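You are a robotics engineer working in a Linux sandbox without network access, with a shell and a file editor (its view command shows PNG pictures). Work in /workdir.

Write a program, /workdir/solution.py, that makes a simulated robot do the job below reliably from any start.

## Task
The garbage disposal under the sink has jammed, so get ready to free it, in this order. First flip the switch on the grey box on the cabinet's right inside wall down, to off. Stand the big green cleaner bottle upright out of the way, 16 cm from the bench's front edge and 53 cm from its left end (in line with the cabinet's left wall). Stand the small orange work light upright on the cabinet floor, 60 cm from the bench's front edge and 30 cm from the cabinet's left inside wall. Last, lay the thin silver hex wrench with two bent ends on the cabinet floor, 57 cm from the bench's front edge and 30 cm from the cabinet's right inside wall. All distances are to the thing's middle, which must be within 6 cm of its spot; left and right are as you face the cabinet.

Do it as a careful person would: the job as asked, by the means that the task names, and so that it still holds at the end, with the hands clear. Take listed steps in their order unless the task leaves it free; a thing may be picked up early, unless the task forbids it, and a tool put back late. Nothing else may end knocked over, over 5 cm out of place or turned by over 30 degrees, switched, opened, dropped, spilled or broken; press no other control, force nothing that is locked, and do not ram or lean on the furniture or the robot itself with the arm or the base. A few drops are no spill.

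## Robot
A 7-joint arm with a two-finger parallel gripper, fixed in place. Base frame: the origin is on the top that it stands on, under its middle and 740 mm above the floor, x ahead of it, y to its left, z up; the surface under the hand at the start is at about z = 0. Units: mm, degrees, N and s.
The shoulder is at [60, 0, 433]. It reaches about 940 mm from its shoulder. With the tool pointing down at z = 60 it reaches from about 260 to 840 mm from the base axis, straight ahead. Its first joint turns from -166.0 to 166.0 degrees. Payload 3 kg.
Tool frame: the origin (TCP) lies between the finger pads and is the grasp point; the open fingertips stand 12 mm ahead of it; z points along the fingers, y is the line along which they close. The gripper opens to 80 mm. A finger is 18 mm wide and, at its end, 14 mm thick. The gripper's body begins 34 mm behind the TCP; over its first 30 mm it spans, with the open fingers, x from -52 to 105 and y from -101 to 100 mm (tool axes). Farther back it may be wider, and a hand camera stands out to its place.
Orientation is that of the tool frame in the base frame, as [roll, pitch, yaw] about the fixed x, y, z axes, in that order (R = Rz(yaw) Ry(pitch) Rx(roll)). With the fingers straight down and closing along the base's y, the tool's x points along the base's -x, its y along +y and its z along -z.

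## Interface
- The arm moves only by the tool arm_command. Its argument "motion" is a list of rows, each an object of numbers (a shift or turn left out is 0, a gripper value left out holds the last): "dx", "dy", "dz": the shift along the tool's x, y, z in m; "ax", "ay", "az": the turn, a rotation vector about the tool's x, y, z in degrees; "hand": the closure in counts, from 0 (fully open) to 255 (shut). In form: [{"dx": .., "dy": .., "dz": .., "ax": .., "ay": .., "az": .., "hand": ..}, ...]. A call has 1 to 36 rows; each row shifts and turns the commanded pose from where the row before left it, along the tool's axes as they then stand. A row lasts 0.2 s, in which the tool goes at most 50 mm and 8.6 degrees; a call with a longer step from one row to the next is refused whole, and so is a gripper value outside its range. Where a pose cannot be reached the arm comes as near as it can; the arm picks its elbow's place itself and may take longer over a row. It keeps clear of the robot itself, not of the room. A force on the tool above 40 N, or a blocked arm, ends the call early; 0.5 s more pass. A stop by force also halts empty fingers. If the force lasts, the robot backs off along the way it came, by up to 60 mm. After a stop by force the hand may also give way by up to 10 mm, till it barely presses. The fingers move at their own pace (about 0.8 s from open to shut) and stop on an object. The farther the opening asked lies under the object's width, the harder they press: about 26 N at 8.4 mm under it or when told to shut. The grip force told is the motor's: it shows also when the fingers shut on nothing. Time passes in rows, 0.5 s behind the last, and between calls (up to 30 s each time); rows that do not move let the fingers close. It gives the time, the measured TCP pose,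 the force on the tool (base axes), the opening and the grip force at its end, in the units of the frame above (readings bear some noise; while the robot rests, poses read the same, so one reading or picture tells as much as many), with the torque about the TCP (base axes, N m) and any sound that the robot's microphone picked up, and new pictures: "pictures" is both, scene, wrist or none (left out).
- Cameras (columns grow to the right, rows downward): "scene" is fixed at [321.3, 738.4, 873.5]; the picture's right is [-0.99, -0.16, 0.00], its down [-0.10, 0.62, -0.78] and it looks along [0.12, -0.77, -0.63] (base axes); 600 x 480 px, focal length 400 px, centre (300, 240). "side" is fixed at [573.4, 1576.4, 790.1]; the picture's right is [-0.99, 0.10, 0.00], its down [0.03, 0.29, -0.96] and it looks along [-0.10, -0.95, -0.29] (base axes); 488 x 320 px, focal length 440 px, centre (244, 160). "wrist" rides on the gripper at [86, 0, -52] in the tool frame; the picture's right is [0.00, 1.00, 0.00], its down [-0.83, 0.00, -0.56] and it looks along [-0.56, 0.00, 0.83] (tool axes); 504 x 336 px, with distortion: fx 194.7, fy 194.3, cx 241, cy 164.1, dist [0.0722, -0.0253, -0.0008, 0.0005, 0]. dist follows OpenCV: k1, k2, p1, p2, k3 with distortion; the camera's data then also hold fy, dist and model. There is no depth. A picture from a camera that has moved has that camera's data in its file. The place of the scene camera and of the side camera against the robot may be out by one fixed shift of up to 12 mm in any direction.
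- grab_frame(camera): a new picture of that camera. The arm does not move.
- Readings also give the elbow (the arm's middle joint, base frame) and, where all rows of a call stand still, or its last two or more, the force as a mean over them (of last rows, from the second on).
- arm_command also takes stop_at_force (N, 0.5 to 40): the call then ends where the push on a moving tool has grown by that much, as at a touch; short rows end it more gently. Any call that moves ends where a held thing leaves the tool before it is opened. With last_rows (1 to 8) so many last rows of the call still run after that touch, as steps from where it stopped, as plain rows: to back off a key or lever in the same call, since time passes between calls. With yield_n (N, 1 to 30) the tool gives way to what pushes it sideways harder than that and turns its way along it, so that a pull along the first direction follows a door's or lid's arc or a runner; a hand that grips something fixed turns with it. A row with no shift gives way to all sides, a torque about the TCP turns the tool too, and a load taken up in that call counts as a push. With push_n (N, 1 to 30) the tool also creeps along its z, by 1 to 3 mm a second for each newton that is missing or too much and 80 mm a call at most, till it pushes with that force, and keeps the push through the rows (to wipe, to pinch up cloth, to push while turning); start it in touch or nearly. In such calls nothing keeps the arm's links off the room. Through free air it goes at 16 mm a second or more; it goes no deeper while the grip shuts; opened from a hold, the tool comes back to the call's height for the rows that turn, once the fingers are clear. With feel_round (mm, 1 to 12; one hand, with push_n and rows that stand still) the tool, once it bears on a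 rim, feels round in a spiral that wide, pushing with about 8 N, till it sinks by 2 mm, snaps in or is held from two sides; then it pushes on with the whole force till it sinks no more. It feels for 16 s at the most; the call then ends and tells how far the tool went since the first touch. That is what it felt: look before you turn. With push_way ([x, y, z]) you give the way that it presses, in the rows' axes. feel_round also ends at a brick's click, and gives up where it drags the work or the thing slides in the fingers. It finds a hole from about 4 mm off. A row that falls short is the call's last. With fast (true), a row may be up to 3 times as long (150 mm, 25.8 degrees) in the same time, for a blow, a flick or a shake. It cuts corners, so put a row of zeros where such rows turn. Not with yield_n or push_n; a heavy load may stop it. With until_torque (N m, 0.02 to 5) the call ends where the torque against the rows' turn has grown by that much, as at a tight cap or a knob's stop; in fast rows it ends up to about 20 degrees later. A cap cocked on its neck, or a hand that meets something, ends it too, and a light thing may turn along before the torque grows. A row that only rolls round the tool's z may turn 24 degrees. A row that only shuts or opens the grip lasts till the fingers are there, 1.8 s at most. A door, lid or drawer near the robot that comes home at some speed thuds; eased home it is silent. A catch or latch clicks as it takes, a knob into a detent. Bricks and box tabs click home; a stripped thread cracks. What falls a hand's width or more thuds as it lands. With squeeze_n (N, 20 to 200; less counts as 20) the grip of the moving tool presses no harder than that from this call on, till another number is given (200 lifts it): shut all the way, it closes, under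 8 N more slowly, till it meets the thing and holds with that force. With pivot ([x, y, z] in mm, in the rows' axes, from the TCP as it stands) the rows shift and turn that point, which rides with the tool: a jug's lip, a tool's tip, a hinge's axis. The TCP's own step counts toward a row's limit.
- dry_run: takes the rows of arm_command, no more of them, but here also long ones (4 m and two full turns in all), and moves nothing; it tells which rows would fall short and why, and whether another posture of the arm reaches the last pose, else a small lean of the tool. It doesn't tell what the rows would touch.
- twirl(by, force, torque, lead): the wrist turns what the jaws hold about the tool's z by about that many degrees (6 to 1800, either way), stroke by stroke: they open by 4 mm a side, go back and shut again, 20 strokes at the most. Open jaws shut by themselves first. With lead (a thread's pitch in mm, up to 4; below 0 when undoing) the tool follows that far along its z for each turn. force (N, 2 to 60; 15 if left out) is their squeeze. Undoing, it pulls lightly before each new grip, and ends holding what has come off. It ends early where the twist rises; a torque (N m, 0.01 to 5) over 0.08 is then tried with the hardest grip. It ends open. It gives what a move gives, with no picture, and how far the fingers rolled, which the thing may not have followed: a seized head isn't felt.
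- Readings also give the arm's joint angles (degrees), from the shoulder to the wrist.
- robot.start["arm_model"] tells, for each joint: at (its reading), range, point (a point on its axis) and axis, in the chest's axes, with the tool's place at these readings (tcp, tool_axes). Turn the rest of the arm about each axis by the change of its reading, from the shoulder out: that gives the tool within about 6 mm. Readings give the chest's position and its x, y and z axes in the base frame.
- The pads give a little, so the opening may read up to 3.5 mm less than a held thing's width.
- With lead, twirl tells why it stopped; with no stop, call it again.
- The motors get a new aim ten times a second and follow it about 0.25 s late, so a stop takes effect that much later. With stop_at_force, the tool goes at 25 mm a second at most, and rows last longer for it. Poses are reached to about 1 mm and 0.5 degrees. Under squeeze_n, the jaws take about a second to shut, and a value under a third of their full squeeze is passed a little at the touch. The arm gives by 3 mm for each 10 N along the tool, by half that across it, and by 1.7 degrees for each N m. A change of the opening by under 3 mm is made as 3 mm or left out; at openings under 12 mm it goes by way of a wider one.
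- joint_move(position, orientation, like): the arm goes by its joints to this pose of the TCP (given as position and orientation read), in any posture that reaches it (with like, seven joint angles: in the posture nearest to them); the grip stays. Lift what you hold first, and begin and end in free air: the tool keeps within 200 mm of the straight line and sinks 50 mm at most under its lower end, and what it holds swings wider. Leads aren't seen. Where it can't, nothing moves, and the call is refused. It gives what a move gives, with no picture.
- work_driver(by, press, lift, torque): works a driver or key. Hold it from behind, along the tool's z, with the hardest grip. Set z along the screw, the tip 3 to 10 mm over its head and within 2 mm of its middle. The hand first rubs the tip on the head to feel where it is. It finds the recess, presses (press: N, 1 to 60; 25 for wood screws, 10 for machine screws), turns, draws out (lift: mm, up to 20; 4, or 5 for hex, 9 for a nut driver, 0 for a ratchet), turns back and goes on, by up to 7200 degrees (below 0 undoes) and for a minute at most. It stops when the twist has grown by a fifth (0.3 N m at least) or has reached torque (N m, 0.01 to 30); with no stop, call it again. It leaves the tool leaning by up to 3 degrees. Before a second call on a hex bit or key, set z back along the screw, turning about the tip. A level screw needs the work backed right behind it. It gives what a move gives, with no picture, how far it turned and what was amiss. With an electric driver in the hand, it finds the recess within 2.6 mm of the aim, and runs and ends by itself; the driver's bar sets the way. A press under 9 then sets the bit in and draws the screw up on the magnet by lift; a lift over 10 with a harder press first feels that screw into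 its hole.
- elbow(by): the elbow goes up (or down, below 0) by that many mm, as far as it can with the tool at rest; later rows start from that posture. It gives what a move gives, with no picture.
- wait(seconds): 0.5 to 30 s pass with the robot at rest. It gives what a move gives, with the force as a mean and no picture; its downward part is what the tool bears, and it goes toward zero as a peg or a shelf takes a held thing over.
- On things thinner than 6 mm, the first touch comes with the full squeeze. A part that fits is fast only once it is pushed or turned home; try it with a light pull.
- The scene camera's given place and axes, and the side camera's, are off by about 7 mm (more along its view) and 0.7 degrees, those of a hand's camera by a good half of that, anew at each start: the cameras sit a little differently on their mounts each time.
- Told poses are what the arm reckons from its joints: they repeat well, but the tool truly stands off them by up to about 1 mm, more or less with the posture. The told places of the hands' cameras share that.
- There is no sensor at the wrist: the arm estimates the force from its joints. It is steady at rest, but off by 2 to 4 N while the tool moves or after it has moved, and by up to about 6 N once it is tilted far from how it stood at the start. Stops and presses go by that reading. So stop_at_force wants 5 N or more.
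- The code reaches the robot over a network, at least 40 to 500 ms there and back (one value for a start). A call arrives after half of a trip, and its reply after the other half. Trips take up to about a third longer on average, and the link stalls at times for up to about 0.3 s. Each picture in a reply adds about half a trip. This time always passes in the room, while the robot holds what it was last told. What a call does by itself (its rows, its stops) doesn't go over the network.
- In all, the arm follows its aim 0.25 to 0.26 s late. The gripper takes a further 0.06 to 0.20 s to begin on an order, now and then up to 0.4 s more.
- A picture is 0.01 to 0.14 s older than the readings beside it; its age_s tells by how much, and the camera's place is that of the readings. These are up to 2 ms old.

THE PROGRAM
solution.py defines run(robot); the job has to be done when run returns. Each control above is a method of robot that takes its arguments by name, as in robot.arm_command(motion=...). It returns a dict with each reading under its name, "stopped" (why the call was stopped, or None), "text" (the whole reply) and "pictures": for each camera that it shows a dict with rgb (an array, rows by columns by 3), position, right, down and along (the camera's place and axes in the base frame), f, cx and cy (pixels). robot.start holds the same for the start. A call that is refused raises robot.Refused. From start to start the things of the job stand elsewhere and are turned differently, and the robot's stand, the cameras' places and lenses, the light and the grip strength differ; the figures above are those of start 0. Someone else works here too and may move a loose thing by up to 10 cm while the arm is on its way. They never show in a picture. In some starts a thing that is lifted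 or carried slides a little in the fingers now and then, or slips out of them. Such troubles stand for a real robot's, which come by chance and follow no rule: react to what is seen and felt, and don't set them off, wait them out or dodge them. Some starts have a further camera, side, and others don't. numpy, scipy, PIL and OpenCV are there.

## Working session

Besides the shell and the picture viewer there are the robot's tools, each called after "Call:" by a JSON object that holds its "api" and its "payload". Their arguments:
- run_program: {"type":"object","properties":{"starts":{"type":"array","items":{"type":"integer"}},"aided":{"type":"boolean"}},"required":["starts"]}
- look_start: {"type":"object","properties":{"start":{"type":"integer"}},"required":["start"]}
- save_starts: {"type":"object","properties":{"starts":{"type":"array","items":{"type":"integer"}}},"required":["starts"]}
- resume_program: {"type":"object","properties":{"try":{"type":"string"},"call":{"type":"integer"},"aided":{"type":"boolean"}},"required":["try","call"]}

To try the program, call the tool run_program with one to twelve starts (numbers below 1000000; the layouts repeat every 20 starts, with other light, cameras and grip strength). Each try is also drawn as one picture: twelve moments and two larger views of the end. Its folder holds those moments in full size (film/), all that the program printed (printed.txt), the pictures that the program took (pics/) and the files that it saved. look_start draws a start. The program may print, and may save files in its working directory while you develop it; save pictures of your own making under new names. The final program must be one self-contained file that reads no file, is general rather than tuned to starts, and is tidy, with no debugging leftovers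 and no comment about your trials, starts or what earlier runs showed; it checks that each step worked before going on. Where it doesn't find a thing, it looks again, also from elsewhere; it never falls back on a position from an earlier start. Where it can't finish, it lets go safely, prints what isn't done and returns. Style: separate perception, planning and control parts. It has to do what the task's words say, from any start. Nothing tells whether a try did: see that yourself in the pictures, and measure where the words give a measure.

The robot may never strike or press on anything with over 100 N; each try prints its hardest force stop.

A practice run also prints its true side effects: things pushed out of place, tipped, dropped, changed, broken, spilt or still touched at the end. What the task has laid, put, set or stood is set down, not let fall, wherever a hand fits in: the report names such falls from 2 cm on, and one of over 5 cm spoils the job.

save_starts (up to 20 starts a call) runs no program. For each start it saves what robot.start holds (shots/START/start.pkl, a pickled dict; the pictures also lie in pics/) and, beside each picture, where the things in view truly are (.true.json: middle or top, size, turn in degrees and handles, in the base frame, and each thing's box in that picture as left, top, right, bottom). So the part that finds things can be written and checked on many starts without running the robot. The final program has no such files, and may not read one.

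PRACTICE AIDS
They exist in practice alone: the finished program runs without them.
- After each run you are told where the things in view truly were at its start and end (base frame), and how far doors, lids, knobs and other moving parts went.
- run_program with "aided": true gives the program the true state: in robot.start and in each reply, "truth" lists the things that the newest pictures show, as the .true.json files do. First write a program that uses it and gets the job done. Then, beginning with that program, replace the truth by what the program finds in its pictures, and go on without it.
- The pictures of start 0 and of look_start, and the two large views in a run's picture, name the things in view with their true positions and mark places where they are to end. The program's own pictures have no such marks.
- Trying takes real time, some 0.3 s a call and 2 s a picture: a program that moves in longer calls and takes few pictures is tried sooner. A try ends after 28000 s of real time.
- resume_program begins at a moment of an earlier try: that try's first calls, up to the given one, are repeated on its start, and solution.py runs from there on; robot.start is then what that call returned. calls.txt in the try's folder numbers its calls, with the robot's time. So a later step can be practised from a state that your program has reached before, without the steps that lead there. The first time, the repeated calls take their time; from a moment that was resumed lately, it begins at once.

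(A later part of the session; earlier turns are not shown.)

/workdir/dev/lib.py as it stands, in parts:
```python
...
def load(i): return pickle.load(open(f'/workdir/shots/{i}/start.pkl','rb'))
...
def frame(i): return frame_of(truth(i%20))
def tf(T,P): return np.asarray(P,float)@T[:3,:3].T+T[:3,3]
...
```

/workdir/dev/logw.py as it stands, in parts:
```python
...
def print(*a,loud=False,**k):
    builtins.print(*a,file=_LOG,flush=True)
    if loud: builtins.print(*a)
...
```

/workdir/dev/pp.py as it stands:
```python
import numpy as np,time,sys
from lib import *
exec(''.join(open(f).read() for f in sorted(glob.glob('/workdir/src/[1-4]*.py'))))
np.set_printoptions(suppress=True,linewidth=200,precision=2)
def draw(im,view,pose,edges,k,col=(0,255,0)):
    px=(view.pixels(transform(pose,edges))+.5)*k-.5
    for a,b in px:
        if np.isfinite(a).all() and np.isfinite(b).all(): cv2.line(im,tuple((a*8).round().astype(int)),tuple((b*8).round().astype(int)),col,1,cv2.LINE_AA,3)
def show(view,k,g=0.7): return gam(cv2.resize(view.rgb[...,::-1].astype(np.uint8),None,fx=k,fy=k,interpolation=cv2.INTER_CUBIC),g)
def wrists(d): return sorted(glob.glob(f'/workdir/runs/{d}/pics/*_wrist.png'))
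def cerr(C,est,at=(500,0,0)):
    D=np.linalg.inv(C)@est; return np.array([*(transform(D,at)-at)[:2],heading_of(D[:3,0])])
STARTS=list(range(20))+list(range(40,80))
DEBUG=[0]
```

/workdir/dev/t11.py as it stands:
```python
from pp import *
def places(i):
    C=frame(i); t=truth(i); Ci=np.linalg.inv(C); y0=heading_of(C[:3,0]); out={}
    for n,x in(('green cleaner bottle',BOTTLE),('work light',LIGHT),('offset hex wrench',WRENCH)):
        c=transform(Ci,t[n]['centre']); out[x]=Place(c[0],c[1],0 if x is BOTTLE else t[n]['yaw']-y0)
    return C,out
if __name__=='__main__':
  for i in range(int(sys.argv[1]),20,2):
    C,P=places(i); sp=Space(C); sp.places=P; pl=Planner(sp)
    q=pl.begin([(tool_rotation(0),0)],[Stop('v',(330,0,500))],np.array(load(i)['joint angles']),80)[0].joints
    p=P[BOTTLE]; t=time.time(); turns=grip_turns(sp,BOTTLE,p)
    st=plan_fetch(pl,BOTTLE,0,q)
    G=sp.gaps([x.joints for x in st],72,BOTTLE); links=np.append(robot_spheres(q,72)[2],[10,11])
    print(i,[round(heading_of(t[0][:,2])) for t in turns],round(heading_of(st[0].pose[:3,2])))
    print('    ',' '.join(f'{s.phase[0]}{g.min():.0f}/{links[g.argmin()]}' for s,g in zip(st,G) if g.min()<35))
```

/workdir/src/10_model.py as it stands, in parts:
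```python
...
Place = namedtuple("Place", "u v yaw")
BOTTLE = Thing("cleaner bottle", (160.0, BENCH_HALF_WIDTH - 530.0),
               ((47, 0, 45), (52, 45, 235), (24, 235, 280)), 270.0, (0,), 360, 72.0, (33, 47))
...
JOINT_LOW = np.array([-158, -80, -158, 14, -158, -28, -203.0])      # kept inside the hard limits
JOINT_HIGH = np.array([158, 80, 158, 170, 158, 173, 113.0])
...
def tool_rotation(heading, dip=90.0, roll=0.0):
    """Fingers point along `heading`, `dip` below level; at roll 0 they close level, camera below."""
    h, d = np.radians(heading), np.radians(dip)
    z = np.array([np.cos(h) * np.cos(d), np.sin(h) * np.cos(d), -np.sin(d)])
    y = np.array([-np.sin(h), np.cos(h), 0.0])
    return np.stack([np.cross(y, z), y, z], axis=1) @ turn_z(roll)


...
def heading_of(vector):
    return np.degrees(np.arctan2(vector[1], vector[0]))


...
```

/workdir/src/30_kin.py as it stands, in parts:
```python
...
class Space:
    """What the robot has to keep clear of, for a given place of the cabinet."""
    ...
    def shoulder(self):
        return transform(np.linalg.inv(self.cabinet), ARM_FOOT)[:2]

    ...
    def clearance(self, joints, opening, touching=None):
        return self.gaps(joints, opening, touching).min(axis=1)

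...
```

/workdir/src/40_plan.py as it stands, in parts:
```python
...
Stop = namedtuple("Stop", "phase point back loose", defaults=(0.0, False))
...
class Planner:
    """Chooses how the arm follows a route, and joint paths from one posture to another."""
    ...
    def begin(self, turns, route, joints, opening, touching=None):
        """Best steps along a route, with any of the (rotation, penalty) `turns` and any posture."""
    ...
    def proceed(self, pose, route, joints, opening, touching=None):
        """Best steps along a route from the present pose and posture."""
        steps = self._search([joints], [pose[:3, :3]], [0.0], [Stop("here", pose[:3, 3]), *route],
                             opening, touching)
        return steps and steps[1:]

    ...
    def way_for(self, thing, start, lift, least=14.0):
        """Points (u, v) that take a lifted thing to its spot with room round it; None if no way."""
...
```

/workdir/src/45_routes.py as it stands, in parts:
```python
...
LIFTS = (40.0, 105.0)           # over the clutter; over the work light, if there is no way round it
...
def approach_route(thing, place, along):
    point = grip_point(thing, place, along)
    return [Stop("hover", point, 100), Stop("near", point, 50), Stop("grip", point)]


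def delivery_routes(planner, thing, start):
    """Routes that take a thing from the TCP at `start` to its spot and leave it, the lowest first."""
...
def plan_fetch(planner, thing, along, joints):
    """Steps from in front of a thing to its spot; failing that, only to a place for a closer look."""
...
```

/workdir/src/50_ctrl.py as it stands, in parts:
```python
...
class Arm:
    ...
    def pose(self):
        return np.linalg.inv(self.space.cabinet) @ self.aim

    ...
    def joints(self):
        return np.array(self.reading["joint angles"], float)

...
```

```bash
cd /workdir/dev; sed -n '/# 9[0-9] find_thing hex/,$p' ../runs/016_start114/log.txt | cut -c1-170 | tail -14; grep -E "switch|path" ../runs/016_start113/log.txt | head -14| cut -c1-150; sed -n '/===== cleaner/,/# 52 plan_on/p' ../runs/016_start113/log.txt | cut -c1-150; cat > t13.py <<'E'
from t11 import *
import pickle
rec={r['n']:r for r in pickle.load(open('/workdir/runs/016_start113/rec.pkl','rb'))}
r=rec[40]; C,P=places(13); sp=Space(r['cabinet']); sp.places=P; pl=Planner(sp); P[BOTTLE]=Place(718,359,0)
print(r['joints'],r['pose'],sp.clearance(r['joints'],72,BOTTLE))
ap=approach_route(BOTTLE,P[BOTTLE],0)
for k in(1,2,3):
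    st=pl.proceed(r['pose'],ap[:k],r['joints'],72,BOTTLE); print(k,st and [(s.joints.round(),sp.clearance(s.joints,72,BOTTLE).round()) for s in st])
E
python t13.py
```

```text
   # 95 find_thing hex wrench [573.0, -140.1, 82.2] [[0.72]] 0.5s
   # path (5, 30.0) [31.0, -39.6, -0.4, 147.8, -0.27, 71.7, -14.5] 0.4s
   # 103 find_thing cleaner bottle [157.6, 438.2, 0.0] [[1.0, 0.62, 0.99]] 0.3s
   # 104 find_thing work light [595.1, 134.0, 52.1] [[0.94, 0.77, 0.96]] 0.4s
   # 105 find_thing hex wrench None [[0.0]] 0.4s
   # path (2, 80.0) [30.4, -39.6, 0.12, 147.8, 0.08, 71.7, -14.9] 0.0s
   # 107 find_thing hex wrench None [[0.0]] 0.3s
   # path (2, 78.0) [23.5, -40.9, -8.5, 157.2, -6.2, 63.4, 54.5] 0.0s
   # 109 find_thing hex wrench [563.7, -137.7, 83.0] [[0.7]] 0.3s
   # path (2, 5.0) [18.4, -38.5, 9.9, 146.7, 6.5, 71.5, -20.7] 0.0s
   # path (2, 54.0) [3.3, -79.5, -15.7, 159.8, -15.7, 98.9, 43.1] 0.0s
   # 11 find_switch  None [[0.2]] 0.5s
   # path (2, 50.0) [18.5, -39.0, 9.8, 147.0, 6.4, 71.7, -20.6] 0.0s
   # 14 find_switch  None [[-1.0]] 0.5s
   # path (2, 51.0) [3.5, -80.0, -16.0, 159.8, -16.0, 99.4, 43.3] 0.0s
   # 17 find_switch  [599.0, -389.0, 302.0] [[0.61]] 1.3s
   # path (5, 41.0) [-29.6, -13.8, -40.0, 160.6, -129.2, 60.1, -119.9] 2.4s
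   # 26 read_switch  [[602.5, -389.0, 299.0], np.True_] [[0.13, 0.03]] 0.1s
   # 31 read_switch  [[604.0, -389.0, 298.5], np.False_] [[-0.0, 0.1]] 0.0s
   # path (3, 40.0) [77.1, 71.6, -70.1, 138.5, -156.3, 50.3, 56.2] 0.1s
   # path (2, 65.0) [80.1, 80.0, -70.7, 139.3, -157.2, 50.6, 65.4] 0.0s
   # path (2, 62.0) [80.6, 75.8, -70.6, 139.9, -155.6, 49.0, 60.4] 0.0s
   # path (2, 46.0) [76.4, 72.1, -70.2, 135.5, -154.7, 46.8, 54.7] 0.0s
===== cleaner bottle
32 arm_c t 52.1 [542.8, -320.1, 337.1] q [-28, -13, -41, 160, -129, 60, -119] F [1.4, -1.6, 3.0] w 72.2 0.1 
   # 32 plan_fetch  (1, 0, 'gap', 59.0, 'h', -148, 'top', 274)  0.6s
   # path (3, 40.0) [77.1, 71.6, -70.1, 138.5, -156.3, 50.3, 56.2] 0.1s
   # 40 find_thing cleaner bottle [718.5, 359.3, 0.0] [[1.0, 0.49, 0.99]] 0.2s
   # 40 plan_onward  NOPLAN  0.1s
41 arm_c t 66.4 [626.2, 296.9, 274.3] q [76, 68, -70, 139, -157, 51, 53] F [-1.4, -3.1, 4.1] w 72.2 0.0 
42 arm_c t 68.6 [558.9, 253.2, 277.2] q [89, 65, -71, 153, -152, 54, 52] F [-0.9, -4.1, 5.0] w 72.2 0.1 
   # 43 find_thing cleaner bottle [721.8, 362.8, 0.0] [[1.0, 0.65, 0.96]] 0.2s
44 arm_c t 69.9 [559.2, 253.2, 277.1] q [88, 65, -71, 153, -152, 54, 52] F [-0.9, -4.2, 5.0] w 72.2 0.0 
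   # 44 plan_fetch  (1, 0, 'gap', 65.0, 'h', -145, 'top', 274)  0.4s
   # path (2, 65.0) [80.1, 80.0, -70.7, 139.3, -157.2, 50.6, 65.4] 0.0s
   # 46 find_thing cleaner bottle [718.4, 359.6, 0.0] [[1.0, 0.51, 0.99]] 0.2s
   # 46 plan_onward  NOPLAN  0.1s
47 arm_c t 72.8 [623.4, 294.2, 274.0] q [79, 76, -70, 140, -157, 52, 62] F [-1.9, -4.1, 3.6] w 72.2 0.0 
48 arm_c t 75.1 [557.9, 248.5, 277.0] q [91, 74, -69, 154, -153, 54, 62] F [0.4, -4.7, 2.7] w 72.2 0.1 
   # 49 find_thing cleaner bottle [716.3, 359.2, 0.0] [[1.0, 0.64, 0.97]] 0.2s
50 arm_c t 76.4 [558.0, 248.6, 276.9] q [91, 74, -69, 153, -153, 54, 62] F [0.4, -4.7, 2.7] w 72.2 0.1 
   # 50 plan_fetch  (1, 0, 'gap', 62.0, 'h', -147, 'top', 274)  0.6s
   # path (2, 62.0) [80.6, 75.8, -70.6, 139.9, -155.6, 49.0, 60.4] 0.0s
   # 52 find_thing cleaner bottle [718.3, 358.2, 0.0] [[1.0, 0.52, 0.98]] 0.2s
   # 52 plan_onward  NOPLAN  0.1s
[  76.    68.1  -69.7  138.7 -156.7   51.2   52.9] [[  0.03   0.54   0.84 626.39]
 [  0.02  -0.84   0.54 296.42]
 [  1.     0.    -0.03 274.19]
 [  0.     0.     0.     1.  ]] [58.03]
1 [(array([  76.,   68.,  -70.,  138., -157.,   51.,   53.]), array([58.])), (array([  75.,   68.,  -69.,  138., -157.,   51.,   53.]), array([56.])), (array([  75.,   68.,  -69.,  138., -157.,   51.,   53.]), array([55.])), (array([  75.,   68.,  -69.,  137., -157.,   51.,   53.]), array([53.])), (array([  75.,   68.,  -69.,  137., -157.,   51.,   53.]), array([52.])), (array([  75.,   69.,  -69.,  137., -157.,   51.,   53.]), array([51.]))]
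2 [(array([  76.,   68.,  -70.,  138., -157.,   51.,   53.]), array([58.])), (array([  75.,   68.,  -69.,  138., -157.,   51.,   53.]), array([56.])), (array([  75.,   68.,  -69.,  138., -157.,   51.,   53.]), array([55.])), (array([  75.,   68.,  -69.,  137., -157.,   51.,   53.]), array([53.])), (array([  75.,   68.,  -69.,  137., -157.,   51.,   53.]), array([52.])), (array([  75.,   69.,  -69.,  137., -157.,   51.,   53.]), array([51.])), (array([  71.,   69.,  -69.,  132., -158.,   50.,   53.]), array([46.])), (array([  67.,   70.,  -69.,  127., -158.,   48.,   52.]), array([33.]))]
3 [(array([  76.,   68.,  -70.,  138., -157.,   51.,   53.]), array([58.])), (array([  75.,   68.,  -69.,  138., -157.,   51.,   53.]), array([56.])), (array([  75.,   68.,  -69.,  138., -157.,   51.,   53.]), array([55.])), (array([  75.,   68.,  -69.,  137., -157.,   51.,   53.]), array([53.])), (array([  75.,   68.,  -69.,  137., -157.,   51.,   53.]), array([52.])), (array([  75.,   69.,  -69.,  137., -157.,   51.,   53.]), array([51.])), (array([  71.,   69.,  -69.,  132., -158.,   50.,   53.]), array([46.])), (array([  67.,   70.,  -69.,  127., -158.,   48.,   52.]), array([33.])), (array([  63.,   71.,  -68.,  122., -159.,   47.,   52.]), array([23.])), (array([  60.,   72.,  -68.,  117., -159.,   45.,   52.]), array([18.]))]
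```

```bash
cd /workdir/dev; grep -E "# (8|9|10) find" ../runs/016_start113/log.txt; cat >> t13.py <<'E'
print(P)
for lift in LIFTS: print(pl.way_for(BOTTLE,ap[-1].point[:2],lift))
for dl in delivery_routes(pl,BOTTLE,ap[-1].point):
    for k in range(1,len(dl)+1):
        st=pl.proceed(r['pose'],ap+dl[:k],r['joints'],72,BOTTLE); print(k,dl[k-1],st and [(s.joints.round(),sp.clearance(s.joints,72,BOTTLE).round()) for s in st[-1:]])
        if not st: break
E
python t13.py | tail -22 | cut -c1-250
```

```text
   # 8 find_thing cleaner bottle [727.7, 360.7, 0.0] [[1.0, 0.7, 0.99]] 0.8s
   # 9 find_thing work light [432.6, 240.1, -4.8] [[0.95, 0.63, 0.77]] 0.5s
   # 10 find_thing hex wrench [376.4, 114.3, 81.5] [[0.75]] 2.0s
[  76.    68.1  -69.7  138.7 -156.7   51.2   52.9] [[  0.03   0.54   0.84 626.39]
 [  0.02  -0.84   0.54 296.42]
 [  1.     0.    -0.03 274.19]
 [  0.     0.     0.     1.  ]] [58.03]
1 [(array([  76.,   68.,  -70.,  138., -157.,   51.,   53.]), array([58.])), (array([  75.,   68.,  -69.,  138., -157.,   51.,   53.]), array([56.])), (array([  75.,   68.,  -69.,  138., -157.,   51.,   53.]), array([55.])), (array([  75.,   68.,  -6
2 [(array([  76.,   68.,  -70.,  138., -157.,   51.,   53.]), array([58.])), (array([  75.,   68.,  -69.,  138., -157.,   51.,   53.]), array([56.])), (array([  75.,   68.,  -69.,  138., -157.,   51.,   53.]), array([55.])), (array([  75.,   68.,  -6
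3 [(array([  76.,   68.,  -70.,  138., -157.,   51.,   53.]), array([58.])), (array([  75.,   68.,  -69.,  138., -157.,   51.,   53.]), array([56.])), (array([  75.,   68.,  -69.,  138., -157.,   51.,   53.]), array([55.])), (array([  75.,   68.,  -6
{Thing(name='cleaner bottle', spot=(160.0, 440.0), body=((47, 0, 45), (52, 45, 235), (24, 235, 280)), grip_height=270.0, holds=(0,), symmetry=360, opening=72.0, widths=(33, 47)): Place(u=718, v=359, yaw=0), Thing(name='work light', spot=(600.0, 140.0
[array([700., 340.], dtype=float32), array([660., 320.], dtype=float32), array([520., 320.], dtype=float32), array([260., 440.], dtype=float32), (160.0, 440.0)]
[array([700., 340.], dtype=float32), array([640., 310.], dtype=float32), array([490., 310.], dtype=float32), array([230., 440.], dtype=float32), (160.0, 440.0)]
1 Stop(phase='carry', point=(np.float64(718.0), np.float64(359.0), 297.0), back=0.0, loose=False) None
1 Stop(phase='carry', point=(np.float64(718.0), np.float64(359.0), 362.0), back=0.0, loose=False) None
```

```bash
cd /workdir/dev; python - <<'E'
from lib import *
s=load(0); print([j['range'] for j in s['arm_model']['joints']] if 'joints' in s['arm_model'] else s['arm_model'])
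for i in range(20):
    C=frame(i); print(i,tf(np.linalg.inv(C),(60,0,0))[:2].round(),round(np.degrees(np.arctan2(C[1,0],C[0,0]))),end=' | ')
E
cat > t14.py <<'E'
from t11 import *
rng=np.random.default_rng(int(sys.argv[1])); tot=0; n=0
for i in range(int(sys.argv[1]),20,2):
  out=[]; t=time.time()
  for k in range(5):
    C,P=places(i); sp=Space(C); sp.places=P; pl=Planner(sp); pl.random=np.random.default_rng(k)
    q=pl.begin([(tool_rotation(0),0)],[Stop('v',(330,0,500))],np.array(load(i)['joint angles']),80)[0].joints
    P[BOTTLE]=Place(722+[0,6,-6,6,-6][k],355+[0,8,8,-3,-3][k],0)
    st=plan_fetch(pl,BOTTLE,0,q); ok=st and len(st)>1; tot+=bool(ok); n+=1
    J=np.array([x.joints for x in st])
    out.append('h%d/d%d/g%d/s%d/w%d'%(heading_of(st[0].pose[:3,2]),round(-np.degrees(np.arcsin(st[0].pose[2,2]))),sp.clearance(J,72,BOTTLE).min(),np.minimum(J-JOINT_LOW,JOINT_HIGH-J).min(),sum(x.swivel for x in st)) if ok else 'FAIL')
  print(i,sp.shoulder.round(),*out,round((time.time()-t)/5,1))
print(tot,n)
E
export OMP_NUM_THREADS=1; python t14.py 0 > o1.txt & python t14.py 1 > o2.txt; wait; cat o1.txt o2.txt
```

```text
{'at': [10.7, -8.29, 5.7, 118.17, 0.88, 70.11, 15.99], 'range': [[-164.0, 164.0], [-99.0, 99.0], [-164.0, 164.0], [6.0, 174.0], [-164.0, 164.0], [-33.0, 179.0], [-209.0, 119.0]], 'point': [[60.0, 0.0, 0.0], [60.0, 0.0, 0.0], [15.2, -8.5, 312.7], [93.5, 14.7, 324.6], [467.1, 123.5, 271.3], [467.1, 123.5, 271.3], [551.7, 147.8, 164.2]], 'axis': [[0.0, 0.0, 1.0], [-0.1857, 0.9826, 0.0], [-0.1417, -0.0268, 0.9896], [-0.2815, 0.9595, -0.0143], [0.9035, 0.26, -0.3407], [-0.2765, 0.961, 0.0001], [-0.0005, 0.0, -1.0]], 'slides': [False, False, False, False, False, False, False], 'tcp': [551.6, 147.8, 64.2], 'tool_axes': [[-1.0, -0.0011, 0.0005], [-0.0011, 1.0, 0.0],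 [-0.0005, 0.0, -1.0]]}
0 [ 162. -157.] -45 | 1 [ 180. -150.] 0 | 2 [ 162. -108.] -45 | 3 [ 180. -100.] 0 | 4 [ 180. -100.] 0 | 5 [163. -58.] -45 | 6 [163. -58.] -45 | 7 [ 180. -200.] 0 | 8 [ 162. -108.] -45 | 9 [ 180. -150.] 0 | 10 [ 180. -150.] 0 | 11 [ 162. -108.] -45 | 12 [163. -58.] -45 | 13 [163. -58.] -45 | 14 [163. -58.] -45 | 15 [ 180. -100.] 0 | 16 [ 180. -100.] 0 | 17 [163. -58.] -45 | 18 [ 180. -100.] 0 | 19 [163. -58.] -45 | 0 [ 162. -157.] h28/d2/g15/s6/w0 h32/d2/g13/s3/w1 h35/d2/g17/s0/w0 h23/d2/g12/s11/w0 h26/d2/g16/s7/w0 1.8
1 [ 180. -150.] h28/d2/g16/s5/w4 h31/d2/g11/s3/w4 h35/d2/g18/s0/w8 h24/d2/g13/s5/w2 h27/d2/g16/s6/w3 1.7
3 [ 180. -100.] h28/d2/g15/s3/w7 h32/d2/g10/s-1/w6 FAIL h25/d2/g14/s5/w3 h26/d2/g15/s4/w3 1.8
5 [163. -58.] h26/d2/g12/s1/w4 FAIL FAIL h23/d2/g12/s3/w0 h26/d2/g16/s1/w3 1.2
7 [ 180. -200.] h29/d2/g14/s5/w1 h31/d2/g12/s5/w3 h36/d2/g12/s3/w8 h25/d2/g14/s5/w2 h29/d2/g17/s5/w1 2.2
9 [ 180. -150.] h28/d2/g16/s5/w4 h31/d2/g11/s3/w4 h35/d2/g18/s0/w8 h24/d2/g13/s5/w2 h27/d2/g16/s6/w3 1.8Traceback (most recent call last):
  File "/workdir/dev/t14.py", line 10, in <module>
    J=np.array([x.joints for x in st])
                                  ^^
TypeError: 'NoneType' object is not iterable
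Traceback (most recent call last):
  File "/workdir/dev/t14.py", line 10, in <module>
    J=np.array([x.joints for x in st])
                                  ^^
TypeError: 'NoneType' object is not iterable
```

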